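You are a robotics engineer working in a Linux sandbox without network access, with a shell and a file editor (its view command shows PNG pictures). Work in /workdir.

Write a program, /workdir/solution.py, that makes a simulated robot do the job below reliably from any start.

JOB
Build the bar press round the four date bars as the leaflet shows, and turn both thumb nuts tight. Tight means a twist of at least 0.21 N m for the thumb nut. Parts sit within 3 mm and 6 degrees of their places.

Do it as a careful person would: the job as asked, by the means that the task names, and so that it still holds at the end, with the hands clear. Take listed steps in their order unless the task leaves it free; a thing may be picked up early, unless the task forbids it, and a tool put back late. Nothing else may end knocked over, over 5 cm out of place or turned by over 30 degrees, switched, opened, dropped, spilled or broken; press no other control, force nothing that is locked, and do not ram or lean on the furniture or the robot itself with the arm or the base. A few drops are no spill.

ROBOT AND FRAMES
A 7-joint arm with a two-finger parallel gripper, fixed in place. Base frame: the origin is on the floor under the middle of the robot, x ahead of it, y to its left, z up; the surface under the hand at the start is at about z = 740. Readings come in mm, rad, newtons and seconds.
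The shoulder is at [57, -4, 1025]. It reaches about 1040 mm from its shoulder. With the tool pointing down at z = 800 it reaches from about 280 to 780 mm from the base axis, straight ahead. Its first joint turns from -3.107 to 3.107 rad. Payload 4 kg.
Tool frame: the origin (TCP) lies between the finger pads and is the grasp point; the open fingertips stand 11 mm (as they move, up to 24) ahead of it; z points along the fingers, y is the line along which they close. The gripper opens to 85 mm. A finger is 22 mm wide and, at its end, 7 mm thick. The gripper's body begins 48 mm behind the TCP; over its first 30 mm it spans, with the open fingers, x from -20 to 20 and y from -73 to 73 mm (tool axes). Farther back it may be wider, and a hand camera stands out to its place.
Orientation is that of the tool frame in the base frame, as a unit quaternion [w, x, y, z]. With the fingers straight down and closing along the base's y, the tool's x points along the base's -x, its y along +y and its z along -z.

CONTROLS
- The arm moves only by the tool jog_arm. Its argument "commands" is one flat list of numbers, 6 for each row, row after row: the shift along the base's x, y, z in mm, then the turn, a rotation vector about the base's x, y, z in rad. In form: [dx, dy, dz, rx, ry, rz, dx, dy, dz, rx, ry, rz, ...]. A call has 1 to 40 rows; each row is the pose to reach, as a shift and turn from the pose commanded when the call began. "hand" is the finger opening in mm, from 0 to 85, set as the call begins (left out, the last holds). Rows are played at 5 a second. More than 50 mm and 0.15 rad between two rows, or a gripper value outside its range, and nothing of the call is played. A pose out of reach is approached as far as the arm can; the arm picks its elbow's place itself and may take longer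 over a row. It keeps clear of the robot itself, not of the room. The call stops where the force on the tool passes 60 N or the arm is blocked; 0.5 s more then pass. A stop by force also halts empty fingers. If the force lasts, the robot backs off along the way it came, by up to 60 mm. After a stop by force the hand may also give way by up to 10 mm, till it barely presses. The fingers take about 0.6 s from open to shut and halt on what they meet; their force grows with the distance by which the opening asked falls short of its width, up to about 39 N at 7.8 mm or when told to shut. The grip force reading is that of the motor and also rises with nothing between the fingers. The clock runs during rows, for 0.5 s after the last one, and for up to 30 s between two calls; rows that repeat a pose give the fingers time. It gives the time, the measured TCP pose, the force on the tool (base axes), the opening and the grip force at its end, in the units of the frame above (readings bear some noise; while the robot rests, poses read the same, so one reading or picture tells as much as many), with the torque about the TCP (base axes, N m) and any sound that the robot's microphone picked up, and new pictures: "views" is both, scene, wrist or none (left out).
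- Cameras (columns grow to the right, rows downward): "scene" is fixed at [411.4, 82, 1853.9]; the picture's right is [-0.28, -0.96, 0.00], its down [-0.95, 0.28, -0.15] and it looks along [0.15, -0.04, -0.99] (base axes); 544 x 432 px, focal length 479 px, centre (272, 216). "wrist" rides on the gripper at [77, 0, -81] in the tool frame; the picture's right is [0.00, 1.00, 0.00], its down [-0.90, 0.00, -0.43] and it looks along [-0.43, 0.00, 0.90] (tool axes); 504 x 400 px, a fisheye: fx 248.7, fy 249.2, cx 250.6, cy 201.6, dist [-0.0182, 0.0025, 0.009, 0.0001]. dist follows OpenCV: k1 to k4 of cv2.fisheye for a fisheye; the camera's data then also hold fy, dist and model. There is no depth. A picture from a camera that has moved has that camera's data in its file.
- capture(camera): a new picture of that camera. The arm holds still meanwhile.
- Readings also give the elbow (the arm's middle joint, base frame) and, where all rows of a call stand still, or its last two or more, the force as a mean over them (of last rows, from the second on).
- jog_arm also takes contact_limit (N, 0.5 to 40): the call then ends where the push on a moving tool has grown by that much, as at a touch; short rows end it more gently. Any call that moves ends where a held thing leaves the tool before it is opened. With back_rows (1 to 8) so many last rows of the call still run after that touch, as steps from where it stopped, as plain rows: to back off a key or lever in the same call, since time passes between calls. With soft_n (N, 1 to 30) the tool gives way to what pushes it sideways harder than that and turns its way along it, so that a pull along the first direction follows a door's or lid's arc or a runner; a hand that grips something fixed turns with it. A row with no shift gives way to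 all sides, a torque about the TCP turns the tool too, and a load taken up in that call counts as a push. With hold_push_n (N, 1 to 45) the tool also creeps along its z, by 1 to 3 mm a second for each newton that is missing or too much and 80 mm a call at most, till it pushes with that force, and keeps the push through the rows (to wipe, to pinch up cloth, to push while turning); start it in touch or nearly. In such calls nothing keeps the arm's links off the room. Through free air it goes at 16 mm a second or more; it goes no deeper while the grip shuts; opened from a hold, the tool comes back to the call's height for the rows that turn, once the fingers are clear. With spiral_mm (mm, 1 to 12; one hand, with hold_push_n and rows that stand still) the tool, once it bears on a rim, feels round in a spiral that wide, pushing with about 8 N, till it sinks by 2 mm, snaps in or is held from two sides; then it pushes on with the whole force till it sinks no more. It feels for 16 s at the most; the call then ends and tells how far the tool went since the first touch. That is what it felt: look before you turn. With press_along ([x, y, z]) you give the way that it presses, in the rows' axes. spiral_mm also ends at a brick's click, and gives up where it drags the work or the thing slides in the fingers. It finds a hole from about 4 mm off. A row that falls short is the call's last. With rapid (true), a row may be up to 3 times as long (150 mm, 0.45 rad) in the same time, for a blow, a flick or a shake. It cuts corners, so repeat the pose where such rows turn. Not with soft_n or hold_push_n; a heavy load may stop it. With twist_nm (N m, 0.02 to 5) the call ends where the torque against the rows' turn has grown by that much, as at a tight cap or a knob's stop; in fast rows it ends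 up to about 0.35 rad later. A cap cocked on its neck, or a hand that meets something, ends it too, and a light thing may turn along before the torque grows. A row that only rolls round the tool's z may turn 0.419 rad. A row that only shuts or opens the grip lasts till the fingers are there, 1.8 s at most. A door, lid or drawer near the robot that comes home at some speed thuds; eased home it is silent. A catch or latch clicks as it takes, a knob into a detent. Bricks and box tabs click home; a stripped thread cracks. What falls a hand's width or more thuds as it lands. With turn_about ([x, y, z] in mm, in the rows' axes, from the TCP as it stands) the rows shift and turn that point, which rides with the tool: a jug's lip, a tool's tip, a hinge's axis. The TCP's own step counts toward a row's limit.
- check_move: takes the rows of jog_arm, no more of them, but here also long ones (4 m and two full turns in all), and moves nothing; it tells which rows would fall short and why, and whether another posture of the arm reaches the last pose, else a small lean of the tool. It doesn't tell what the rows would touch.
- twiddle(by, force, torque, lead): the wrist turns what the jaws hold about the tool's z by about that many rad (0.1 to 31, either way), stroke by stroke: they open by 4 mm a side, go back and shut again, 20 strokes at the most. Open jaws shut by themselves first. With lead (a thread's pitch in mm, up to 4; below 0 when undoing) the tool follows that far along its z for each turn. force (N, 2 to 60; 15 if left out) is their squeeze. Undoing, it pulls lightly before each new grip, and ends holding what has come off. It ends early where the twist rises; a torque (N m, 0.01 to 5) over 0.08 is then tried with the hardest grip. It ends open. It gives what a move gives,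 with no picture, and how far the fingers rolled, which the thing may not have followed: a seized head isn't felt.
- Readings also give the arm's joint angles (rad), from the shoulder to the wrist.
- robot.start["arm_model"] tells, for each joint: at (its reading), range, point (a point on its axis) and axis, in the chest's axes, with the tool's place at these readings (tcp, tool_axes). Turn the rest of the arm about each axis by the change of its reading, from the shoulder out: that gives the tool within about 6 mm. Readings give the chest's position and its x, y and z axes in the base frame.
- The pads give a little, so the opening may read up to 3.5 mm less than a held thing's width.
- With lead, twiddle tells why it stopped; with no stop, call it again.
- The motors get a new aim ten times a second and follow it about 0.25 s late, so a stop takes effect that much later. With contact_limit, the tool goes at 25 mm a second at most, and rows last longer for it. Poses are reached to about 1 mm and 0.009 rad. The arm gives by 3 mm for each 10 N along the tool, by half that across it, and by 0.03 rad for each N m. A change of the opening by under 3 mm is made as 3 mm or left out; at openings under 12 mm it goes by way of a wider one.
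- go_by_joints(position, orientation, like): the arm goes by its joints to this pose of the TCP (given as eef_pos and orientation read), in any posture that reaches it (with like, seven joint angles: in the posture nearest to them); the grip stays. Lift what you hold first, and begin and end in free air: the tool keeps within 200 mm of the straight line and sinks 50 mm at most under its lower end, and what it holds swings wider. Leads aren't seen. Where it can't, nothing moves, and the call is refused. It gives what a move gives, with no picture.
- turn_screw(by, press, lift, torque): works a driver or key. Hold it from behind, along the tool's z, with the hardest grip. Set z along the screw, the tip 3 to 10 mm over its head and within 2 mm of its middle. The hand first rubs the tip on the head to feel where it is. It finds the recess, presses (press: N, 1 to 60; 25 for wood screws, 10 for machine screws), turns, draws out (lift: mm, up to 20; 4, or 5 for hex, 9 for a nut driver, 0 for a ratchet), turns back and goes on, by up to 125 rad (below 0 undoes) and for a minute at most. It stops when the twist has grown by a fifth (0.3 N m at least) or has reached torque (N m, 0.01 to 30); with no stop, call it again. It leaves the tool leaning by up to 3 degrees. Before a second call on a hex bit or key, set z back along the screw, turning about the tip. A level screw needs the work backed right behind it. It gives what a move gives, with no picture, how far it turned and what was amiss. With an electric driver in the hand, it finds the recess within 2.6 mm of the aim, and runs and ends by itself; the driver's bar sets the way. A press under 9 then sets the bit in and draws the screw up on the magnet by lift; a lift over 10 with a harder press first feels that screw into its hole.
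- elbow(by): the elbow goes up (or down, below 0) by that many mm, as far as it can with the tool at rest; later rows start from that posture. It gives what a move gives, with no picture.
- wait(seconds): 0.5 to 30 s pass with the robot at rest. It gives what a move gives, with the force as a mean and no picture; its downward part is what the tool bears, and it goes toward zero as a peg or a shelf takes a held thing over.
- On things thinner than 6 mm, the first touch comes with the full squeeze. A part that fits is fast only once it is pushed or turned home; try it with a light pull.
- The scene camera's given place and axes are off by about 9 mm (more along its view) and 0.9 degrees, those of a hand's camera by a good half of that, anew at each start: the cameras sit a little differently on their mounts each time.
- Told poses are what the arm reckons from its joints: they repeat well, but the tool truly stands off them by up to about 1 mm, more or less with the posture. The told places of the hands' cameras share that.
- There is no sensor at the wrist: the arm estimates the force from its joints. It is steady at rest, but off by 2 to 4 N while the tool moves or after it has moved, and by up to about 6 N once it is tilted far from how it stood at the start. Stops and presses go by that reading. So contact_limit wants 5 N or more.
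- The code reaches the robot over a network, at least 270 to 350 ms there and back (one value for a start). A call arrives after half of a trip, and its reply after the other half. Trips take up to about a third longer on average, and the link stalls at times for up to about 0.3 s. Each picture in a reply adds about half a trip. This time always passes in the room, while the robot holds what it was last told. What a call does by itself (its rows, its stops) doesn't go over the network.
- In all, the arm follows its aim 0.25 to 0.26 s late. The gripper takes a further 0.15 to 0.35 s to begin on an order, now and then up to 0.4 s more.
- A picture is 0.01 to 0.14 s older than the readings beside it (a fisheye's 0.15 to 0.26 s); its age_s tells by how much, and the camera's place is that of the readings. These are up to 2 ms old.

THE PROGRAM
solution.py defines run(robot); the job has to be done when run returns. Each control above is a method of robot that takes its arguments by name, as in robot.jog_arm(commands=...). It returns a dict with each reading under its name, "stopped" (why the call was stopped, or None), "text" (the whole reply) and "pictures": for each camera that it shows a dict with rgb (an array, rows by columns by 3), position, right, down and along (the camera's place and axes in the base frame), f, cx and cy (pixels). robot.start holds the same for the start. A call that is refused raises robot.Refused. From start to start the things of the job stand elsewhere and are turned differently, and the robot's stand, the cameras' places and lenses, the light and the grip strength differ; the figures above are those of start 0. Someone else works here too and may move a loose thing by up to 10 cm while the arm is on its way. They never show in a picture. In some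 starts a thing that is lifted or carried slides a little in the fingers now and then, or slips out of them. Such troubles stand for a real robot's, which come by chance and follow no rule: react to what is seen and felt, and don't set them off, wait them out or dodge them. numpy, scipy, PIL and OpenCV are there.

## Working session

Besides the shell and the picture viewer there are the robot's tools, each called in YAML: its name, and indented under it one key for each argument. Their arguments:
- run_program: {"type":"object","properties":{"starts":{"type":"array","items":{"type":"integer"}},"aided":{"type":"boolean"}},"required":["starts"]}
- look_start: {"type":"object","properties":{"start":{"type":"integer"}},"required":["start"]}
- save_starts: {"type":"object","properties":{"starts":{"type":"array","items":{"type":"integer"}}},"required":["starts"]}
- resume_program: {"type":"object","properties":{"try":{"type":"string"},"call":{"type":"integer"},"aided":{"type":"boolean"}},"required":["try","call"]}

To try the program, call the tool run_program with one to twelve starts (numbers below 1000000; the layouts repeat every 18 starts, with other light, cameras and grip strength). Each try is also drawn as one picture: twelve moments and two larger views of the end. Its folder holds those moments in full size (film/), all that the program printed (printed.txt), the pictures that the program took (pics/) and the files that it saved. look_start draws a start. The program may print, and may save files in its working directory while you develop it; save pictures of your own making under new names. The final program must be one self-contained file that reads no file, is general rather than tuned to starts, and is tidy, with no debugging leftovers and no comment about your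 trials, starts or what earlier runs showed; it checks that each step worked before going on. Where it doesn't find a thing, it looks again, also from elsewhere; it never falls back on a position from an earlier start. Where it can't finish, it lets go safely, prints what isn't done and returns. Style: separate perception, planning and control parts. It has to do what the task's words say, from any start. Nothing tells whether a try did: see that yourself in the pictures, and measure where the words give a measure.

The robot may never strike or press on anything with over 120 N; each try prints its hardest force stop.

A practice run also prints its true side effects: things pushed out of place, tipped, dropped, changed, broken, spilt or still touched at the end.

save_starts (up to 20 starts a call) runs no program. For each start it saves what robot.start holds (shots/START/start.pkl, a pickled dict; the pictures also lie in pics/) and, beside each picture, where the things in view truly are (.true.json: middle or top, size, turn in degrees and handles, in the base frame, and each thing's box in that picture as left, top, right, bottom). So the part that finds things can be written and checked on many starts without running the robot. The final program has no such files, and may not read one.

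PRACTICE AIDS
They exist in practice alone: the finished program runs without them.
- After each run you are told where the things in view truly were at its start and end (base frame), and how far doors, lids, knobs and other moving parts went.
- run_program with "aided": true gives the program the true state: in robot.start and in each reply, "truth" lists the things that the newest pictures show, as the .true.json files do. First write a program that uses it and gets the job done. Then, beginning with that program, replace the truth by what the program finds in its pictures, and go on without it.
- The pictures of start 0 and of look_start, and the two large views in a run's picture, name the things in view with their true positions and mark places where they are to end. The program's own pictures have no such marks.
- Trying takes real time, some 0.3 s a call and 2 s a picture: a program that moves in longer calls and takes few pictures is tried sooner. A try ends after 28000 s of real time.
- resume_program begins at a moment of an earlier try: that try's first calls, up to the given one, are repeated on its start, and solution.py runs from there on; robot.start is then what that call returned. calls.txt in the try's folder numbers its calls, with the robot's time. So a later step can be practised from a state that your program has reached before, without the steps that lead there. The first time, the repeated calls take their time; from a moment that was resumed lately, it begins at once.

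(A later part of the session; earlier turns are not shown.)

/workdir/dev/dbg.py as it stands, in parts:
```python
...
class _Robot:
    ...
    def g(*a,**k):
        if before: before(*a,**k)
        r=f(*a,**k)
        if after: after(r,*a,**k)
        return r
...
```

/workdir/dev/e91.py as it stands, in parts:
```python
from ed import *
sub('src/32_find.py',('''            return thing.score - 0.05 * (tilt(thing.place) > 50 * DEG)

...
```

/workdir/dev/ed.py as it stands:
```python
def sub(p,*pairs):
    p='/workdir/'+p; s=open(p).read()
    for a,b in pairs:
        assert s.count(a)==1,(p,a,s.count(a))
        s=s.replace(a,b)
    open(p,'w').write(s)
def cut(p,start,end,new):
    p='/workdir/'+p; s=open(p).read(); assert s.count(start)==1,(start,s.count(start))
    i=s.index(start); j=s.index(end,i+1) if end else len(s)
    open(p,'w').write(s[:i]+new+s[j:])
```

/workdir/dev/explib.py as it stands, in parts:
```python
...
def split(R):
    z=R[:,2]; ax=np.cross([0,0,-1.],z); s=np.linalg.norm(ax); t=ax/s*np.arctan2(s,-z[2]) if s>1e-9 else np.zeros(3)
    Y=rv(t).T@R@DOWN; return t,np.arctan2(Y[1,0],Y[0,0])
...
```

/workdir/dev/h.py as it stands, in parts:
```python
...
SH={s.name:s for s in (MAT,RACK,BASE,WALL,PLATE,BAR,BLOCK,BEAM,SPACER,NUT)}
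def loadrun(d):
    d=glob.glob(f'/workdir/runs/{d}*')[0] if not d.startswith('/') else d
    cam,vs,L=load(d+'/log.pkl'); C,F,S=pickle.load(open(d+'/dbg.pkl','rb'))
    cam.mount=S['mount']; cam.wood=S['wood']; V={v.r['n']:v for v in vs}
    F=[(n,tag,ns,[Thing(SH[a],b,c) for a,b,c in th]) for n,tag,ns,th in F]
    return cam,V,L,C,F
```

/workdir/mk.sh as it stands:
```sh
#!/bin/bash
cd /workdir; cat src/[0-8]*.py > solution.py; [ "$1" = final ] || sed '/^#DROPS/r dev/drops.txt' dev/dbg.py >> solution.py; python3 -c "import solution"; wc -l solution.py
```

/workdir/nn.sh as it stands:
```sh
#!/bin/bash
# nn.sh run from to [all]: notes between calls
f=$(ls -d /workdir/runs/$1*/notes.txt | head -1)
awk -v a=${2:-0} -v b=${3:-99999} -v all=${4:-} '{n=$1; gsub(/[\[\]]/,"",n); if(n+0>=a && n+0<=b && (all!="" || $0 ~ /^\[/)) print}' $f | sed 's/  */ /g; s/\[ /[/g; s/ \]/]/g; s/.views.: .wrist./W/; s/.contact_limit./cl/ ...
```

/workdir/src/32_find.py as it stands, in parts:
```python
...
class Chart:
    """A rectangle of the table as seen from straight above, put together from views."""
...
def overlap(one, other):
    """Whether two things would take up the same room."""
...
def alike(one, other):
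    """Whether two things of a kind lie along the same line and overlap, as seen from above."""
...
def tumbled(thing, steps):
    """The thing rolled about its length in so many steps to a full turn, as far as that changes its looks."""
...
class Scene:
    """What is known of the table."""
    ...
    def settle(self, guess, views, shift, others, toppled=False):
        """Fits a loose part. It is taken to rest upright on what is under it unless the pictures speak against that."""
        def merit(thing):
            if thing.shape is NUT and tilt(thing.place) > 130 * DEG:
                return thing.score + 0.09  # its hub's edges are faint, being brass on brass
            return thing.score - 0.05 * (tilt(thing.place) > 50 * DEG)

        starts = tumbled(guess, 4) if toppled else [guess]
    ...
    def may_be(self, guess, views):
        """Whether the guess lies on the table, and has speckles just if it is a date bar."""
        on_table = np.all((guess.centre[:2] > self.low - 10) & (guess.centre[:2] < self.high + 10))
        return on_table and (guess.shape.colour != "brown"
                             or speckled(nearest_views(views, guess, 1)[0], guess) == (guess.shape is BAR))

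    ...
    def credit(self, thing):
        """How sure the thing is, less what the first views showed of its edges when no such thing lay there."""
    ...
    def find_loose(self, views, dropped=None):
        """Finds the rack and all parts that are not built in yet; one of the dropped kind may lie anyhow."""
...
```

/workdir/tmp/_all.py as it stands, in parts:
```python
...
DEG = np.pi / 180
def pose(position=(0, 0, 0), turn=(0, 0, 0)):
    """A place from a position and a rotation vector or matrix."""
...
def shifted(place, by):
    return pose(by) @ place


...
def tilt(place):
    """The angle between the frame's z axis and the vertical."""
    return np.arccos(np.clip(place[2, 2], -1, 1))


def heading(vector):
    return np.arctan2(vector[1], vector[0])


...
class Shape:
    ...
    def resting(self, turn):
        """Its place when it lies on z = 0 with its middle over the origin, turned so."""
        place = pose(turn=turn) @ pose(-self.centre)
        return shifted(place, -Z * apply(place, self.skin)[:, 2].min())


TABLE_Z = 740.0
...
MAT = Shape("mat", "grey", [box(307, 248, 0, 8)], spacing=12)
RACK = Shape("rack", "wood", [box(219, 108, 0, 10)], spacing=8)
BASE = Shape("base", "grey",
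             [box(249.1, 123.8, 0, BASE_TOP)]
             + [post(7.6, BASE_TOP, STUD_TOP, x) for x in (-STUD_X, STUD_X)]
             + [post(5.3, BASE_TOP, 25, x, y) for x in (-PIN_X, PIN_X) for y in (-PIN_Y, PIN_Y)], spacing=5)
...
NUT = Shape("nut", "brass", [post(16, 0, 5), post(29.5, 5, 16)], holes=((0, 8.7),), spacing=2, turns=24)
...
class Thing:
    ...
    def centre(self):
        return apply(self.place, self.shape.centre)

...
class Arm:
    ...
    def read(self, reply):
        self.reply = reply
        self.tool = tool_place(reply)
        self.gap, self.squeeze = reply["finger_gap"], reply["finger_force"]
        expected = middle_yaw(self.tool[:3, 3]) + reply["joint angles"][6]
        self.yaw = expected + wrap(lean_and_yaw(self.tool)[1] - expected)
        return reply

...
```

run_program:
  starts: [112,113,114,115,116,117,118,119,120,121,122,123]
  aided: true

```text
start 112: the simulator could not run this start; take another

start 113: the simulator could not run this start; take another

start 114: the program ran to its end; ended at 3767 s after 957 calls; force stops 0; side effects: none; picture: runs/025_start114/film.png
truly, at the start (base frame, mm): press base middle [523.0, 38.0, 791.0], turned 154.0 degrees; grooved wall middle [641.0, 320.0, 762.0], turned -90.0 degrees; grooved wall middle [688.0, 320.0, 762.0], turned 90.0 degrees; parting plate middle [558.0, 408.0, 764.0], turned -90.0 degrees; parting plate middle [558.0, 364.0, 764.0], turned -90.0 degrees; parting plate middle [558.0, 320.0, 764.0], turned -90.0 degrees; parting plate middle [558.0, 276.0, 764.0], turned -90.0 degrees; parting plate middle [558.0, 232.0, 764.0], turned -90.0 degrees; date bar middle [506.0, 463.0, 750.0], turned -89.0 degrees;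 pressing block middle [439.0, -187.0, 765.0], turned -85.0 degrees; date bar middle [463.0, 384.0, 758.0], turned -25.0 degrees; pressing block middle [541.0, -242.0, 765.0], turned -4.0 degrees; date bar middle [445.0, 292.0, 758.0], turned -90.0 degrees; pressing block middle [402.0, -294.0, 765.0], turned -82.0 degrees; date bar middle [445.0, 236.0, 758.0], turned -90.0 degrees; pressing block middle [449.0, -409.0, 763.0], turned -66.0 degrees
truly, at the end (base frame, mm): press base middle [523.0, 38.0, 791.0], turned 155.0 degrees; grooved wall middle [545.0, 81.0, 765.0], turned 155.0 degrees; grooved wall middle [503.0, -5.0, 765.0], turned -25.0 degrees; parting plate middle [587.0, 8.0, 767.0], turned -25.0 degrees; parting plate middle [460.0, 68.0, 767.0], turned -25.0 degrees; parting plate middle [556.0, 24.0, 767.0], turned -25.0 degrees; parting plate middle [523.0, 38.0, 767.0], turned -25.0 degrees; parting plate middle [492.0, 53.0, 767.0], turned -25.0 degrees; pressing block middle [571.0, 15.0, 788.0], turned 156.0 degrees; pressing block middle [540.0, 31.0, 788.0], turned 155.0 degrees; pressing block middle [507.0, 45.0, 788.0], turned -25.0 degrees; pressing block middle [476.0, 61.0, 788.0], turned -25.0 degrees; press bridge middle [524.0, 38.0, 812.0], turned 155.0 degrees; spacer collar middle [621.0, -9.0, 825.0], turned 47.0 degrees; spacer collar middle [426.0, 84.0, 825.0], turned 63.0 degrees; thumb nut middle [621.0, -9.0, 840.0], turned 147.0 degrees
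dropped on purpose; looking again
the bar was moved; looking again
dropped on purpose; looking again
dropped on purpose; looking again
the block doesn't go in; looking again
there was no way to take the block as it lay; looking again
the block doesn't go in; looking again
there was no way to take the block as it lay; looking again
the block doesn't go in; looking again
there was no way to take the block as it lay; looking again
there was no way to take the block as it lay; looking again
there was no way to take the block as it lay; looking again
dropped on purpose; looking again
dropped on purpose; looking again
there was no way to take the spacer as it lay; looking again
dropped on purpose; looking again
dropped on purpose; looking again
The press is built and both nuts are tight.
calls 958 pics 459 robot s 3766.7 real 7986 cpu 1788

start 115: the program ran to its end; ended at 2261 s after 648 calls; force stops 0; side effects: none; picture: runs/025_start115/film.png
truly, at the start (base frame, mm): press base middle [509.0, 77.0, 791.0], turned -101.0 degrees; grooved wall middle [637.0, 367.0, 762.0], turned -91.0 degrees; grooved wall middle [684.0, 367.0, 762.0], turned 89.0 degrees; parting plate middle [555.0, 456.0, 764.0], turned -91.0 degrees; parting plate middle [555.0, 412.0, 764.0], turned -91.0 degrees; parting plate middle [554.0, 368.0, 764.0], turned -91.0 degrees; parting plate middle [554.0, 324.0, 764.0], turned -91.0 degrees; parting plate middle [553.0, 280.0, 764.0], turned -91.0 degrees; date bar middle [502.0, 508.0, 754.0], turned 89.0 degrees; pressing block middle [389.0, -142.0, 764.0], turned 85.0 degrees; date bar middle [627.0, 501.0, 756.0], turned 76.0 degrees; pressing block middle [453.0, -235.0, 765.0], turned 168.0 degrees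; date bar middle [441.0, 342.0, 758.0], turned -91.0 degrees; pressing block middle [389.0, -332.0, 764.0], turned 111.0 degrees; date bar middle [440.0, 286.0, 758.0], turned -91.0 degrees; pressing block middle [483.0, -330.0, 765.0], turned -42.0 degrees
truly, at the end (base frame, mm): press base middle [509.0, 77.0, 791.0], turned -101.0 degrees; grooved wall middle [461.0, 86.0, 765.0], turned -101.0 degrees; grooved wall middle [556.0, 68.0, 765.0], turned 79.0 degrees; parting plate middle [522.0, 146.0, 767.0], turned -101.0 degrees; parting plate middle [496.0, 8.0, 767.0], turned -101.0 degrees; parting plate middle [516.0, 112.0, 767.0], turned -101.0 degrees; parting plate middle [509.0, 77.0, 767.0], turned -101.0 degrees; parting plate middle [503.0, 43.0, 767.0], turned -101.0 degrees; pressing block middle [499.0, 26.0, 788.0], turned 79.0 degrees; pressing block middle [513.0, 93.0, 788.0], turned 79.0 degrees; pressing block middle [518.0, 128.0, 788.0], turned 79.0 degrees; pressing block middle [506.0, 60.0, 788.0], turned -101.0 degrees; press bridge middle [508.0, 77.0, 812.0], turned -101.0 degrees; spacer collar middle [528.0, 183.0, 825.0], turned -55.0 degrees; spacer collar middle [489.0, -29.0, 825.0], turned -83.0 degrees; thumb nut middle [489.0, -29.0, 840.0], turned 137.0 degrees
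dropped on purpose; looking again
dropped on purpose; looking again
dropped on purpose; looking again
dropped on purpose; looking again
dropped on purpose; looking again
dropped on purpose; looking again
dropped on purpose; looking again
The press is built and both nuts are tight.
calls 649 pics 280 robot s 2260.5 real 4419 cpu 474

start 116: the simulator could not run this start; take another

start 117: the program ran to its end; ended at 2623 s after 710 calls; force stops 0; side effects: none; picture: runs/025_start117/film.png
truly, at the start (base frame, mm): press base middle [636.0, 20.0, 791.0], turned -10.0 degrees; grooved wall middle [691.0, 320.0, 762.0], turned -90.0 degrees; grooved wall middle [732.0, 289.0, 762.0], turned -89.0 degrees; parting plate middle [608.0, 408.0, 764.0], turned -90.0 degrees; parting plate middle [608.0, 364.0, 764.0], turned -90.0 degrees; parting plate middle [608.0, 320.0, 764.0], turned -90.0 degrees; parting plate middle [608.0, 276.0, 764.0], turned -90.0 degrees; parting plate middle [608.0, 232.0, 764.0], turned -90.0 degrees; date bar middle [511.0, 420.0, 758.0], turned 53.0 degrees; pressing block middle [684.0, -183.0, 765.0], turned 94.0 degrees; date bar middle [495.0, 348.0, 758.0], turned -90.0 degrees; pressing block middle [498.0, -241.0, 765.0], turned -90.0 degrees; date bar middle [495.0, 292.0, 758.0], turned -90.0 degrees; pressing block middle [498.0, -299.0, 765.0], turned -90.0 degrees; date bar middle [495.0, 236.0, 758.0], turned -90.0 degrees; pressing block middle [474.0, -394.0, 765.0], turned 175.0 degrees
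truly, at the end (base frame, mm): press base middle [636.0, 21.0, 791.0], turned -10.0 degrees; grooved wall middle [644.0, 68.0, 765.0], turned 170.0 degrees; grooved wall middle [628.0, -26.0, 765.0], turned -10.0 degrees; parting plate middle [705.0, 8.0, 767.0], turned -10.0 degrees; parting plate middle [567.0, 32.0, 767.0], turned -10.0 degrees; parting plate middle [670.0, 15.0, 767.0], turned -9.0 degrees; parting plate middle [636.0, 20.0, 767.0], turned -10.0 degrees; parting plate middle [601.0, 27.0, 767.0], turned -10.0 degrees; pressing block middle [618.0, 25.0, 788.0], turned 170.0 degrees; pressing block middle [584.0, 30.0, 788.0], turned 170.0 degrees; pressing block middle [654.0, 19.0, 788.0], turned -10.0 degrees; pressing block middle [689.0, 13.0, 788.0], turned -10.0 degrees; press bridge middle [636.0, 21.0, 812.0], turned -10.0 degrees; spacer collar middle [530.0, 40.0, 825.0], turned -83.0 degrees; spacer collar middle [743.0, 2.0, 825.0], turned -68.0 degrees; thumb nut middle [742.0, 2.0, 840.0], turned 23.0 degrees
dropped on purpose; looking again
dropped on purpose; looking again
dropped on purpose; looking again
dropped on purpose; looking again
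dropped on purpose; looking again
dropped on purpose; looking again
dropped on purpose; looking again
The press is built and both nuts are tight.
calls 711 pics 296 robot s 2623.0 real 5247 cpu 547

start 118: the program ran to its end; ended at 2750 s after 636 calls; force stops 0; side effects: none; picture: runs/025_start118/film.png
truly, at the start (base frame, mm): press base middle [646.0, 128.0, 791.0], turned 3.0 degrees; grooved wall middle [741.0, 370.0, 762.0], turned -90.0 degrees; grooved wall middle [788.0, 370.0, 762.0], turned 90.0 degrees; parting plate middle [658.0, 458.0, 764.0], turned -90.0 degrees; parting plate middle [658.0, 414.0, 764.0], turned -90.0 degrees; parting plate middle [658.0, 370.0, 764.0], turned -90.0 degrees; parting plate middle [658.0, 326.0, 764.0], turned -90.0 degrees; parting plate middle [658.0, 282.0, 764.0], turned -90.0 degrees; date bar middle [545.0, 454.0, 758.0], turned -90.0 degrees; pressing block middle [548.0, -133.0, 765.0], turned -90.0 degrees; date bar middle [545.0, 398.0, 758.0], turned -90.0 degrees; pressing block middle [531.0, -225.0, 765.0], turned -2.0 degrees; date bar middle [529.0, 522.0, 753.0], turned -87.0 degrees; pressing block middle [540.0, -344.0, 765.0], turned 179.0 degrees; date bar middle [545.0, 286.0, 758.0], turned -90.0 degrees; pressing block middle [597.0, -322.0, 765.0], turned 18.0 degrees
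truly, at the end (base frame, mm): press base middle [639.0, 127.0, 791.0], turned 3.0 degrees; grooved wall middle [637.0, 175.0, 765.0], turned -177.0 degrees; grooved wall middle [642.0, 79.0, 765.0], turned 3.0 degrees; parting plate middle [709.0, 130.0, 767.0], turned 3.0 degrees; parting plate middle [570.0, 123.0, 767.0], turned 3.0 degrees; parting plate middle [674.0, 128.0, 767.0], turned 3.0 degrees; parting plate middle [639.0, 127.0, 767.0], turned 3.0 degrees; parting plate middle [604.0, 124.0, 767.0], turned 3.0 degrees; date bar middle [587.0, 124.0, 761.0], turned 3.0 degrees; pressing block middle [693.0, 130.0, 788.0], turned 3.0 degrees; date bar middle [656.0, 128.0, 761.0], turned 2.0 degrees; pressing block middle [621.0, 127.0, 788.0], turned -178.0 degrees; date bar middle [692.0, 130.0, 761.0], turned -177.0 degrees; pressing block middle [587.0, 126.0, 788.0], turned 3.0 degrees; date bar middle [621.0, 126.0, 761.0], turned 3.0 degrees; pressing block middle [657.0, 128.0, 788.0], turned -177.0 degrees
the fingers didn't get round the wall; looking again
the bar was moved; looking again
dropped on purpose; looking again
dropped on purpose; looking again
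there was no way to take the spacer as it lay; looking again
there was no way to take the spacer as it lay; looking again
there was no way to take the spacer as it lay; looking again
there was no way to take the spacer as it lay; looking again
there was no way to take the spacer as it lay; looking again
there was no way to take the spacer as it lay; looking again
there was no way to take the spacer as it lay; looking again
there was no way to take the spacer as it lay; looking again
there was no way to take the spacer as it lay; looking again
there was no way to take the spacer as it lay; looking again
there was no way to take the spacer as it lay; looking again
there was no way to take the spacer as it lay; looking again
there was no way to take the spacer as it lay; looking again
there was no way to take the spacer as it lay; looking again
there was no way to take the spacer as it lay; looking again
Not finished: too many attempts have failed. The nuts aren't known to be tight. Not built in: spacer, spacer, nut, nut.
calls 637 pics 368 robot s 2749.8 real 5872 cpu 1150

start 119: the program ran to its end; ended at 1452 s after 394 calls; force stops 0; side effects: none; picture: runs/025_start119/film.png
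truly, at the start (base frame, mm): press base middle [563.0, 161.0, 791.0], turned -27.0 degrees; grooved wall middle [691.0, 420.0, 762.0], turned -90.0 degrees; grooved wall middle [738.0, 420.0, 762.0], turned 90.0 degrees; parting plate middle [608.0, 508.0, 764.0], turned -90.0 degrees; parting plate middle [608.0, 464.0, 764.0], turned -90.0 degrees; parting plate middle [608.0, 420.0, 764.0], turned -90.0 degrees; parting plate middle [608.0, 376.0, 764.0], turned -90.0 degrees; parting plate middle [608.0, 332.0, 764.0], turned -90.0 degrees; date bar middle [526.0, 542.0, 758.0], turned 12.0 degrees; pressing block middle [442.0, -98.0, 765.0], turned -69.0 degrees; date bar middle [495.0, 448.0, 758.0], turned -90.0 degrees; pressing block middle [501.0, -149.0, 765.0], turned -84.0 degrees; date bar middle [495.0, 392.0, 758.0], turned -90.0 degrees; pressing block middle [462.0, -223.0, 765.0], turned -69.0 degrees; date bar middle [495.0, 336.0, 758.0], turned -90.0 degrees; pressing block middle [484.0, -299.0, 765.0], turned 93.0 degrees
truly, at the end (base frame, mm): press base middle [563.0, 161.0, 791.0], turned -27.0 degrees; grooved wall middle [541.0, 118.0, 765.0], turned 153.0 degrees; grooved wall middle [585.0, 204.0, 765.0], turned 153.0 degrees; parting plate middle [533.0, 177.0, 767.0], turned -27.0 degrees; parting plate middle [595.0, 145.0, 767.0], turned 153.0 degrees; parting plate middle [564.0, 162.0, 767.0], turned -27.0 degrees; parting plate middle [626.0, 130.0, 767.0], turned 153.0 degrees; parting plate middle [501.0, 193.0, 767.0], turned 153.0 degrees; date bar middle [526.0, 542.0, 758.0], turned 12.0 degrees; pressing block middle [442.0, -98.0, 765.0], turned -69.0 degrees; date bar middle [495.0, 448.0, 758.0], turned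 -90.0 degrees; pressing block middle [501.0, -149.0, 765.0], turned -84.0 degrees; date bar middle [495.0, 392.0, 758.0], turned -90.0 degrees; pressing block middle [462.0, -223.0, 765.0], turned -69.0 degrees; date bar middle [495.0, 336.0, 758.0], turned -90.0 degrees; pressing block middle [484.0, -299.0, 765.0], turned 93.0 degrees
dropped on purpose; looking again
the arm didn't get there; looking again
dropped on purpose; looking again
dropped on purpose; looking again
dropped on purpose; looking again
there was no way to take the plate as it lay; looking again
the plate isn't held as it should be (opening 0.0 mm); looking again
Not finished: stop on purpose. The nuts aren't known to be tight. Not built in: bar, bar, bar, bar, block, block, block, block, beam, spacer, spacer, nut, nut.
calls 395 pics 196 robot s 1451.8 real 2789 cpu 390

start 120: the simulator could not run this start; take another

start 121: the program ran to its end; ended at 2762 s after 724 calls; force stops 0; side effects: none; picture: runs/025_start121/film.png
truly, at the start (base frame, mm): press base middle [572.0, 36.0, 791.0], turned -18.0 degrees; grooved wall middle [691.0, 320.0, 762.0], turned -90.0 degrees; grooved wall middle [738.0, 320.0, 762.0], turned 90.0 degrees; parting plate middle [608.0, 408.0, 764.0], turned -90.0 degrees; parting plate middle [608.0, 364.0, 764.0], turned -90.0 degrees; parting plate middle [608.0, 320.0, 764.0], turned -90.0 degrees; parting plate middle [608.0, 276.0, 764.0], turned -90.0 degrees; parting plate middle [608.0, 232.0, 764.0], turned -90.0 degrees; date bar middle [514.0, 450.0, 757.0], turned -153.0 degrees; pressing block middle [498.0, -183.0, 765.0], turned -90.0 degrees; date bar middle [495.0, 348.0, 758.0], turned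 -90.0 degrees; pressing block middle [610.0, -383.0, 765.0], turned -77.0 degrees; date bar middle [495.0, 292.0, 758.0], turned -90.0 degrees; pressing block middle [450.0, -252.0, 765.0], turned -53.0 degrees; date bar middle [495.0, 236.0, 758.0], turned -90.0 degrees; pressing block middle [483.0, -400.0, 764.0], turned 138.0 degrees
truly, at the end (base frame, mm): press base middle [575.0, 40.0, 791.0], turned -17.0 degrees; grooved wall middle [589.0, 86.0, 765.0], turned 164.0 degrees; grooved wall middle [562.0, -7.0, 765.0], turned -17.0 degrees; parting plate middle [508.0, 59.0, 767.0], turned -17.0 degrees; parting plate middle [643.0, 20.0, 767.0], turned -17.0 degrees; parting plate middle [609.0, 30.0, 767.0], turned -17.0 degrees; parting plate middle [576.0, 40.0, 767.0], turned -17.0 degrees; parting plate middle [542.0, 50.0, 767.0], turned -17.0 degrees; pressing block middle [525.0, 56.0, 788.0], turned -17.0 degrees; pressing block middle [558.0, 45.0, 788.0], turned -17.0 degrees; pressing block middle [625.0, 24.0, 788.0], turned 163.0 degrees; pressing block middle [592.0, 36.0, 788.0], turned -17.0 degrees; press bridge middle [575.0, 40.0, 812.0], turned -17.0 degrees; spacer collar middle [679.0, 8.0, 825.0], turned -109.0 degrees; spacer collar middle [472.0, 71.0, 825.0], turned -131.0 degrees; thumb nut middle [472.0, 70.0, 840.0], turned 9.0 degrees
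dropped on purpose; looking again
the beam isn't held as it should be (opening 0.0 mm); looking again
dropped on purpose; looking again
dropped on purpose; looking again
dropped on purpose; looking again
dropped on purpose; looking again
dropped on purpose; looking again
the nut was moved; looking again
the nut isn't held as it should be (opening 0.0 mm); looking again
The press is built and both nuts are tight.
calls 725 pics 325 robot s 2762.1 real 5705 cpu 716

start 122: the program ran to its end; ended at 1446 s after 413 calls; force stops 0; side effects: none; picture: runs/025_start122/film.png
truly, at the start (base frame, mm): press base middle [639.0, 89.0, 791.0], turned 165.0 degrees; grooved wall middle [691.0, 420.0, 762.0], turned -90.0 degrees; grooved wall middle [738.0, 420.0, 762.0], turned 90.0 degrees; parting plate middle [608.0, 508.0, 764.0], turned -90.0 degrees; parting plate middle [608.0, 464.0, 764.0], turned -90.0 degrees; parting plate middle [608.0, 420.0, 764.0], turned -90.0 degrees; parting plate middle [608.0, 376.0, 764.0], turned -90.0 degrees; parting plate middle [608.0, 332.0, 764.0], turned -90.0 degrees; date bar middle [495.0, 504.0, 758.0], turned -90.0 degrees; pressing block middle [507.0, -100.0, 765.0], turned -92.0 degrees; date bar middle [495.0, 448.0, 758.0], turned -90.0 degrees; pressing block middle [505.0, -158.0, 765.0], turned -92.0 degrees; date bar middle [495.0, 392.0, 758.0], turned -90.0 degrees; pressing block middle [536.0, -224.0, 765.0], turned 94.0 degrees; date bar middle [495.0, 336.0, 758.0], turned -90.0 degrees; pressing block middle [500.0, -301.0, 765.0], turned 74.0 degrees
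truly, at the end (base frame, mm): press base middle [639.0, 89.0, 791.0], turned 165.0 degrees; grooved wall middle [627.0, 43.0, 765.0], turned 165.0 degrees; grooved wall middle [651.0, 136.0, 765.0], turned 165.0 degrees; parting plate middle [605.0, 97.0, 767.0], turned -15.0 degrees; parting plate middle [673.0, 80.0, 767.0], turned -14.0 degrees; parting plate middle [707.0, 70.0, 767.0], turned 165.0 degrees; parting plate middle [639.0, 89.0, 767.0], turned -15.0 degrees; parting plate middle [572.0, 107.0, 767.0], turned -15.0 degrees; date bar middle [495.0, 504.0, 758.0], turned -90.0 degrees; pressing block middle [507.0, -100.0, 765.0], turned -92.0 degrees; date bar middle [495.0, 448.0, 758.0], turned -90.0 degrees; pressing block middle [505.0, -158.0, 765.0], turned -92.0 degrees; date bar middle [495.0, 392.0, 758.0], turned -90.0 degrees; pressing block middle [536.0, -224.0, 765.0], turned 94.0 degrees; date bar middle [495.0, 336.0, 758.0], turned -90.0 degrees; pressing block middle [500.0, -301.0, 765.0], turned 74.0 degrees
dropped on purpose; looking again
the arm didn't get there; looking again
the wall isn't held as it should be (opening 0.0 mm); looking again
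dropped on purpose; looking again
dropped on purpose; looking again
dropped on purpose; looking again
Not finished: stop on purpose. The nuts aren't known to be tight. Not built in: bar, bar, bar, bar, block, block, block, block, beam, spacer, spacer, nut, nut.
calls 414 pics 195 robot s 1446.0 real 2834 cpu 392

start 123: the simulator could not run this start; take another
```

```bash
cd /workdir; ls runs | tail -9; W=260 ./nn.sh 025_start118 | grep -A16 "DROP spacer" | grep -v "speckle" | cut -c1-230; W=200 ./nn.sh 025_start118 | tail -8
```

```text
025_start115
025_start116
025_start117
025_start118
025_start119
025_start120
025_start121
025_start122
025_start123
[453] DROP spacer 0.84
[456] TROUBLE dropped on purpose
[466] press True moved [0.33 -0.28 0.46] base 639.4 126.6 791.4 y3.1 t0.2 s0.66
[466] fallen spacer 561.5 97.7 766.8 y-84.1 t98.9 s0.46 c0.43 | ?; spacer 558.9 156.8 766.2 y-75.2 t99.0 s0.36 c0.30 | ?
[466] loose 4 [448.49 -492.5] [844. 550.] mat 647.6 -219.6 743.8 y-0.1 t0.0 s0.63; mat 647.3 369.8 743.9 y0.0 t0.0 s0.59; rack 658.9 369.9 753.2 y90.1 t0.0 s0.72; base 639.4 126.6 791.4 y3.1 t0.2 s0.66; wall 637.5 175.0 765.0 y-17
[466] ===== spacer
[468] settle spacer 557.8 106.2 761.4 y3.7 t90.0 s0.61 | ?
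[468] TROUBLE there was no way to take the spacer as it lay
[478] press True moved [0.35 -0.23 0.98] base 639.3 126.4 791.3 y3.1 t0.1 s0.66
[478] fallen spacer 691.4 -118.6 753.7 y-26.4 t0.0 s0.80 c0.79 | ?; spacer 557.3 105.6 761.0 y-176.7 t90.0 s0.63 c0.64 | ?; spacer 557.2 105.4 761.1 y-177.6 t90.0 s0.56 c0.56 | ?
[478] loose 4 [448.49 -492.5] [844. 550.] mat 647.6 -219.6 743.8 y-0.1 t0.0 s0.63; mat 647.3 369.8 743.9 y0.0 t0.0 s0.59; rack 658.6 369.9 752.8 y90.0 t0.0 s0.86; base 639.3 126.4 791.3 y3.1 t0.1 s0.66; wall 637.4 174.9 765.0 y-17
[478] ===== spacer
[480] settle spacer 558.2 106.0 761.3 y-175.6 t90.0 s0.58 | ?
[480] TROUBLE there was no way to take the spacer as it lay
[490] press True moved [0.4 -0.15 0.14] base 639.4 126.6 791.3 y3.1 t0.2 s0.66
[490] fallen spacer 557.1 105.6 760.9 y-177.4 t90.0 s0.62 c0.61 | ?; spacer 557.1 105.5 760.9 y2.8 t90.0 s0.61 c0.60 | ?; spacer 563.3 154.4 759.5 y74.3 t71.7 s0.33 c0.29 | ?
[490] loose 4 [448.49 -492.5] [844. 550.] mat 647.6 -219.6 743.8 y-0.1 t0.0 s0.63; mat 647.3 369.8 743.9 y0.0 t0.0 s0.59; rack 658.9 369.7 753.2 y90.0 t0.0 s0.79; base 639.4 126.6 791.3 y3.1 t0.2 s0.66; wall 637.5 175.0 765.0 y-17
[624] settle spacer 557.8 106.3 761.8 y-83.7 t90.0 s0.56 | ?
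[624] TROUBLE there was no way to take the spacer as it lay
[634] press True moved [0.17 -0.39 0.03] base 639.5 126.3 791.1 y3.2 t0.2 s0.66
[634] fallen spacer 557.1 106.2 761.1 y111.6 t90.0 s0.55 c0.54 | ?; spacer 570.3 87.1 753.9 y4.5 t42.4 s0.40 c0.40 | ?; spacer 549.7 150.7 783.8 y-175.8 t100.6 s0.33 c0.32 | ?
[634] loose 4 [448.49 -492.5] [844. 550.] mat 647.6 -219.6 743.8 y-0.1 t0.0 s0.63; mat 647.3 369.8 743.9 y0.0 t0.0 s0.59; rack 658.8 369.9 753.1 y90.1 t0.0 s0.80; base 639.5 126.3 791.1 y3.2 t0.2 s0.6
[634] ===== spacer
[636] settle spacer 557.7 106.5 761.1 y-84.1 t90.0 s0.60 | ?
[636] TROUBLE there was no way to take the spacer as it lay
```

```bash
cd /workdir; W=260 ./nn.sh 025_start119 20 75 | grep -v "press True\|loose\|speckle\|height" | cut -c1-200; W=260 ./nn.sh 025_start119 | grep "SEATED wall"
```

```text
[20] settle wall 691.4 420.0 762.3 y-89.9 t0.0 s0.74 | true d[0.38 -0.02 0.28] y-90 t0
[24] DROP wall 0.58
[27] TROUBLE dropped on purpose
[37] fallen wall 640.2 225.7 759.3 y53.2 t90.2 s0.69 c0.61 | true d[1.18 -0.26 1.28] y-127 t90; wall 649.0 414.8 764.5 y90.0 t75.0 s0.47 c0.31 | ?
[37] ===== wall
[39] settle wall 639.4 226.1 758.7 y53.0 t90.2 s0.62 | true d[0.41 0.07 0.65] y-127 t90
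[39] plan cost 78.1 open 46 at [4.06 2.31 14.] lean 90.0 tool lean 35.0 28.0 [-1. -0. -0.] 0.9s
[41] settle wall 639.3 226.0 758.6 y53.0 t90.2 s0.64 | true d[0.31 0.02 0.62] y-127 t90
[45] PUT ASIDE
[46] held wall 509.1 22.1 951.5 y167.1 t90.1 s0.68 d [-0.18 0.02 0.] [-0.11 -0.05 0.1] | true d[0.11 0.14 0.49] y-35 t90
[47] held wall 508.5 22.6 844.4 y162.5 t90.1 s0.60 d [-0.13 -0.01 0.01] [-0.15 -0.07 0.12] | true d[0.45 -0.36 0.35] y-38 t90
[52] ===== wall
[54] settle wall 508.6 24.1 835.3 y-40.8 t90.0 s0.52 | true d[0.59 0.09 0.31] y-61 t90
[54] plan cost 13.7 open 34 at [4.95 0. 9.05] lean 45.0 tool lean 45.0 16.0 [0. 0. 1.] 1.7s
[55] TROUBLE the arm didn't get there
[65] fallen 
[65] ===== wall
[67] settle wall 508.7 24.3 835.3 y-26.7 t89.9 s0.54 | true d[0.67 0.35 0.31] y-61 t90
[67] plan cost 13.7 open 34 at [2.46 0. 12.28] lean 55.0 tool lean 35.0 16.0 [0. 0. 1.] 1.6s
[69] settle wall 508.6 24.4 835.4 y6.9 t89.9 s0.57 | true d[0.64 0.43 0.43] y-61 t90
[73] PUT ASIDE
[74] held wall 728.8 81.6 868.9 y90.4 t0.3 s0.61 d [-0.05 0.01 0.2] [0.28 0. -0.16] | true d[-0.19 -0.36 -0.12] y-90 t180
[75] held wall 728.0 82.4 764.7 y90.3 t0.4 s0.55 d [0.03 -0.01 -0.03] [0.21 0.04 -0.16] | true d[0.04 -0.61 -0.27] y-90 t180
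[99] SEATED wall 541.6 117.9 764.6 y-26.5 t0.2 s0.80 off [0.46 -0.52 0.29] | true d[-0.37 -0.07 -0.38] y153 t180
[119] SEATED wall 585.1 204.2 765.0 y153.5 t0.0 s0.75 off [-0.39 -0.24 0.22] | true d[0.08 0.23 -0.03] y153 t0
```

```bash
cd /workdir; W=260 ./nn.sh 025_start114 | grep -A400 "DROP block" | grep -v "press True\|loose\|speckle\|=====" | sed 's/ | true//' | cut -c1-150 | awk '/DROP beam/{exit} {print}' | grep -v "held block.*s0\.[4-7]" | head -90
```

```text
[312] DROP block 0.36
[315] TROUBLE dropped on purpose
[325] fallen block 493.1 -52.0 752.0 y152.2 t104.1 s0.62 c0.58 d[0.15 -0.05 -0.97] y62 t104; block 557.3 14.3 776.4 y64.8 t48.9 s0.42 c0.35 | ?
[327] settle block 402.6 -293.9 765.0 y8.1 t0.0 s0.64 d[0.56 0.06 -0.01] y-82 t0
[327] plan cost 4.7 open 36 at [0. 0. 16.5] lean 0.0 tool lean 0.0 18 None 0.6s
[329] settle block 402.5 -293.9 765.2 y8.1 t0.1 s0.65 d[0.48 0.13 0.24] y-82 t0
[333] DROP block 0.81
[336] TROUBLE dropped on purpose
[346] fallen block 493.0 -52.4 752.3 y152.4 t104.1 s0.62 c0.60 d[0.04 -0.41 -0.73] y62 t104; block 575.8 9.2 761.2 y65.6 t163.3 s0.46 c0.41 | ?; block
[348] settle block 449.5 -409.4 762.4 y23.5 t11.9 s0.65 d[0.53 -0.4 -0.6] y-66 t14
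[348] plan cost 9.2 open 38 at [0. 0. 16.5] lean 0.0 tool lean 7.0 18 None 3.5s
[350] settle block 449.4 -409.4 762.5 y23.7 t11.9 s0.65 d[0.44 -0.4 -0.48] y-66 t14
[358] height 6.4 [-0.7 -0.11]
[359] height -1.8 [0.3 0.75]
[363] SEATED block 475.9 60.3 787.0 y-114.7 t0.3 s0.59 off [0.27 -0.72 -0.19] d[-0.14 -0.73 -1.03] y-25 t0
[366] settle block 541.0 -242.9 764.7 y85.7 t0.0 s0.65 d[-0. -0.94 -0.26] y-4 t0
[366] plan cost 5.0 open 36 at [0. 0. 16.5] lean 0.0 tool lean 0.0 18 None 0.9s
[368] settle block 541.0 -242.8 764.8 y85.7 t0.0 s0.65 d[-0.02 -0.79 -0.2] y-4 t0
[378] height 45.4 [-0.78 1.06]
[378] height 45.4 [-0.78 1.06]
[381] held SLID block 509.3 45.7 832.1 y-114.6 t3.2 s0.64 d [-0.86 0.26 -2.63] [-0.04 -3.59 0.18] d[0.25 -1.33 -0.87] y156 t4
[385] height 44.9 [-0.55 1.2]
[385] height 44.9 [-0.55 1.2]
[390] height 44.4 [-2.39 1.88]
[390] height 44.4 [-2.39 1.88]
[395] height 44.5 [-4.68 2.76]
[395] height 44.5 [-4.68 2.76]
[400] height 44.1 [-8.18 4.21]
[400] height 44.1 [-8.18 4.21]
[405] height 44.3 [-10.38 6.32]
[405] height 44.3 [-10.38 6.32]
[406] TROUBLE the block doesn't go in
[406] PUT ASIDE
[409] held SLID block 460.7 -201.0 774.6 y120.1 t3.7 s0.64 d [0.26 0.37 -0.26] [0.23 -3.86 0.23] d[-0.33 -0.96 -0.39] y31 t1
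[423] fallen block 461.3 -200.9 764.2 y120.5 t0.1 s0.68 c0.60 d[0.31 -0.94 -0.8] y30 t0; block 542.6 18.6 799.5 y136.3 t2.0 s0.61 c0.58 | true d[0.6 -
[425] settle block 538.7 18.1 758.8 y136.5 t5.5 s0.61 | ?
[425] TROUBLE there was no way to take the block as it lay
[435] fallen block 493.0 -52.4 752.4 y152.3 t104.1 s0.61 c0.60 d[-0.01 -0.37 -0.59] y62 t104; block 478.7 59.4 767.5 y65.0 t166.7 s0.60 c0.54 | true d
[437] settle block 493.3 -52.5 753.1 y152.3 t104.1 s0.63 d[0.33 -0.51 0.06] y62 t104
[437] plan cost 64.3 open 85 at [0. -6.98 17.5] lean 94.0 tool lean 10.0 78.0 [0. 1. -0.] 4.1s
[439] settle block 493.4 -52.5 752.7 y152.3 t104.1 s0.65 d[0.37 -0.5 -0.27] y62 t104
[443] PUT ASIDE
[451] settle block 505.3 -80.8 752.1 y90.2 t104.1 s0.61 d[-0.68 0.2 -0.86] y0 t104
[451] plan cost 31.8 open 85 at [-0. 8.19 10.81] lean 69.0 tool lean 35.0 78.0 [0. 0. 1.] 1.4s
[453] settle block 505.4 -81.2 752.8 y90.6 t104.1 s0.62 d[-0.64 -0.21 -0.24] y0 t104
[457] PUT ASIDE
[468] settle block 461.7 -200.8 764.9 y120.3 t0.1 s0.66 d[0.66 -0.84 -0.1] y30 t0
[468] plan cost 4.6 open 36 at [0. 0. 16.5] lean 0.0 tool lean 0.0 18 None 0.5s
[470] settle block 461.6 -200.9 765.1 y120.6 t0.1 s0.65 d[0.57 -0.91 0.07] y30 t0
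[478] height 24.2 [-0.66 0.45]
[478] height 24.2 [-0.66 0.45]
[482] height 24.0 [0.03 0.82]
[482] height 24.0 [0.03 0.82]
[486] height 24.2 [-0.69 0.7]
[486] height 24.2 [-0.69 0.7]
[490] height 24.2 [-0.48 0.11]
[490] height 24.2 [-0.48 0.11]
[494] height 24.1 [-0.01 1.23]
[494] height 24.1 [-0.01 1.23]
[498] height 24.1 [-1.03 0.32]
[498] height 24.1 [-1.03 0.32]
[499] TROUBLE the block doesn't go in
[499] PUT ASIDE
[516] fallen block 544.2 21.3 798.8 y137.2 t2.8 s0.58 c0.56 d[1.25 0.31 -1.22] y-133 t0; block 501.1 -81.1 756.2 y-0.0 t0.1 s0.58 c0.53 | true d[1.14 
[518] settle block 538.9 20.1 757.8 y137.3 t7.3 s0.60 | ?
[518] TROUBLE there was no way to take the block as it lay
[528] fallen block 500.7 -81.2 756.2 y-0.1 t0.1 s0.66 c0.60 d[0.67 -0.22 -0.85] y90 t0; block 509.4 45.2 766.7 y59.7 t0.0 s0.43 c0.42 | ?; block 579.3
[530] settle block 461.3 380.1 765.3 y60.1 t0.0 s0.62 d[0.3 0.11 0.33] y150 t0
[530] plan cost 4.4 open 36 at [0. 0. 16.5] lean 0.0 tool lean 0.0 18 None 0.2s
[532] settle block 461.3 380.1 765.5 y60.2 t0.1 s0.64 d[0.33 0.11 0.47] y150 t0
[540] height 24.3 [1.12 -0.15]
[540] height 24.3 [1.12 -0.15]
[544] height 23.7 [0.08 -0.72]
[544] height 23.7 [0.08 -0.72]
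[548] height 24.0 [0.68 -0.62]
[548] height 24.0 [0.68 -0.62]
[552] height 24.0 [0.26 -1.05]
[552] height 24.0 [0.26 -1.05]
[556] height 24.1 [0.86 0.53]
[556] height 24.1 [0.86 0.53]
[560] height 24.1 [0.32 -0.92]
[560] height 24.1 [0.32 -0.92]
[561] TROUBLE the block doesn't go in
[561] PUT ASIDE
[578] fallen block 481.9 -201.1 764.7 y150.1 t0.0 s0.72 c0.65 d[0.86 -0.13 -0.29] y60 t0; block 501.0 -81.1 756.4 y-0.2 t0.1 s0.62 c0.59 | true d[1.03
[580] settle block 540.2 21.8 758.0 y137.6 t5.8 s0.60 | ?
[580] TROUBLE there was no way to take the block as it lay
[590] fallen block 481.4 -201.5 764.6 y150.0 t0.1 s0.67 c0.61 d[0.43 -0.49 -0.44] y60 t0; block 545.2 22.3 799.0 y137.8 t1.7 s0.61 c0.59 | true d[1.25
[592] settle block 540.3 21.3 758.4 y137.6 t6.0 s0.59 | ?
[592] TROUBLE there was no way to take the block as it lay
```

```bash
cd /workdir/dev; cat > e92.py <<'EOF'
from ed import *
sub('src/32_find.py',('''        def merit(thing):
            if thing.shape is NUT and tilt(thing.place) > 130 * DEG:
''','''        def merit(thing):
            if any(overlap(thing, other) for other in self.built):
                return thing.score - 0.5
            if thing.shape is NUT and tilt(thing.place) > 130 * DEG:
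'''))
EOF
python3 e92.py; cd ..; ./mk.sh; cd dev; cat > sc.py <<'EOF'
from h import *
import re
def scene_at(run,n):
    """scene as after the last survey at or before call n"""
    cam,V,L,C,F=loadrun(run); txt=open(glob.glob(f'/workdir/runs/{run}*')[0]+'/notes.txt').read()
    heads={int(m.group(1)):m for m in re.finditer(r'\[(\d+)\] loose (\d+) \[(.*?)\] \[(.*?)\]',txt)}
    S=[(k,ns,t) for k,tag,ns,t in F if tag=='survey']
    def mk(k,ns,th):
        m=heads[k]; c=int(m.group(2)); lo,hi=[np.array(g.split(),float) for g in m.groups()[2:]]
        rest=[t for t in th if t.shape not in (MAT,BASE,RACK)]
        return Scene(lo,hi,[t for t in th if t.shape is MAT],[t for t in th if t.shape is BASE][0],[t for t in th if t.shape is RACK],rest[:len(rest)-c],rest[len(rest)-c:])
    first=mk(*S[0]); k,ns,th=[s for s in S if s[0]<=n][-1]; sc=mk(k,ns,th)
    sc.first_views=[V[i] for i in S[0][1]]; sc.first_loose=first.loose
    return sc,[V[i] for i in ns],V,L,F
def d(t): return f"{t.shape.name} {t.centre.round(0)} y{heading(t.place[:3,0])/DEG:.0f} t{tilt(t.place)/DEG:.0f} s{t.score:.2f}"
def truths(L,n,name): 
    for r in L[n::-1]:
        if r.get('truth'): return [(q['centre'],q['yaw'],q['tilt']) for q in r['truth'] if name in q['name']]
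EOF
cat > t65.py <<'EOF'
from sc import *
import sys
run,name=sys.argv[1:3]
for n in map(int,sys.argv[3:]):
    sc,vs,V,L,F=scene_at(run,n); t=time.time(); sc.loose=[]; sc.find_loose(vs,SH[name])
    print(n,[d(t)+' c%.2f'%sc.credit(t) for t in sc.loose if t.shape is SH[name]],round(time.time()-t))
EOF
python3 t65.py 025_start114 block 346 423 435 528; W=400 ../nn.sh 025_start114 346 346 | grep fallen
```

```text
2193 solution.py
346 ['block [ 541. -243.  765.] y86 t0 s0.65 c0.63', 'block [ 450. -409.  762.] y23 t13 s0.62 c0.62', 'block [493. -52. 752.] y152 t104 s0.62 c0.60', 'block [532.  15. 800.] y141 t2 s0.61 c0.58'] 27
423 ['block [ 461. -201.  764.] y120 t0 s0.68 c0.60', 'block [543.  19. 799.] y136 t2 s0.61 c0.58', 'block [493. -52. 752.] y152 t104 s0.62 c0.58'] 27
435 ['block [493. -52. 752.] y152 t104 s0.61 c0.60', 'block [ 461. -201.  765.] y120 t0 s0.64 c0.57'] 26
528 ['block [501. -81. 756.] y-0 t0 s0.66 c0.60', 'block [462. 380. 765.] y60 t0 s0.67 c0.49'] 27
[346] fallen block 493.0 -52.4 752.3 y152.4 t104.1 s0.62 c0.60 | true d[0.04 -0.41 -0.73] y62 t104; block 575.8 9.2 761.2 y65.6 t163.3 s0.46 c0.41 | ?; block 537.2 14.0 760.4 y142.0 t65.8 s0.53 c0.40 | ?
```

```bash
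cd /workdir/dev; cat > t66.py <<'EOF'
from sc import *
import sys
run,name=sys.argv[1:3]; shape=SH[name]
for n in map(int,sys.argv[3:]):
    self,views,V,L,F=scene_at(run,n)
    chart = Chart(views, self.low - 30, self.high + 30, self.first_views)
    guesses, apart = [], []
    for height, rest in itertools.product((4, 18, 36), tumbled(Thing(shape, pose()), 4)[:4]):
        guesses += chart.guesses(shape, shifted(shape.resting(rest.place[:3, :3]), Z * (TABLE_Z + height)), 6)
    for guess in sorted(guesses, key=lambda guess: -guess.score):
        taken = [thing for thing in self.built if thing.shape is shape] + apart
        if self.may_be(guess, views) and not any(alike(guess, other) for other in taken):
            apart.append(guess)
    print(n,*[d(g) for g in apart[:12]],sep='\n  ')
    print('near',[d(g) for g in guesses if np.linalg.norm(g.centre[:2]-(543,19))<25])
EOF
python3 t66.py 025_start114 block 435 528
```

```text
435
  block [494. -50. 758.] y151 t90 s0.63
  block [ 461. -200.  761.] y121 t0 s0.63
  block [488.  52. 772.] y66 t90 s0.56
near ['block [536.   7. 761.] y162 t0 s0.54', 'block [537.   8. 758.] y154 t90 s0.54', 'block [540.  30. 761.] y62 t180 s0.66', 'block [534.   4. 761.] y154 t180 s0.61', 'block [566.  16. 758.] y62 t90 s0.56', 'block [539.   8. 758.] y165 t90 s0.54', 'block [542.  26. 758.] y77 t90 s0.53', 'block [542.  30. 775.] y66 t0 s0.58', 'block [534.   6. 775.] y154 t0 s0.57', 'block [536.   6. 772.] y158 t90 s0.57', 'block [536.   6. 772.] y154 t90 s0.56', 'block [539.  28. 793.] y62 t0 s0.59', 'block [539.  -0. 793.] y158 t0 s0.58', 'block [555.  19. 790.] y173 t90 s0.53', 'block [533.  -0. 790.] y162 t90 s0.56']
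528
  block [501. -82. 761.] y0 t0 s0.72
  block [576.  18. 761.] y66 t0 s0.58
  block [522.  38. 772.] y66 t90 s0.56
near ['block [540.   8. 758.] y154 t90 s0.55', 'block [558.  24. 758.] y66 t90 s0.54', 'block [540.  31. 761.] y62 t180 s0.63', 'block [537.   4. 761.] y154 t180 s0.63', 'block [540.   7. 758.] y151 t90 s0.58', 'block [542.  30. 775.] y66 t0 s0.61', 'block [536.   6. 772.] y158 t90 s0.59', 'block [536.   1. 775.] y154 t180 s0.64', 'block [537.   6. 772.] y154 t90 s0.59', 'block [521.  13. 772.] y154 t90 s0.59', 'block [536.   2. 793.] y154 t0 s0.62', 'block [539.  31. 793.] y66 t0 s0.61', 'block [534.  -0. 790.] y154 t90 s0.58', 'block [536.   1. 790.] y154 t90 s0.58']
```

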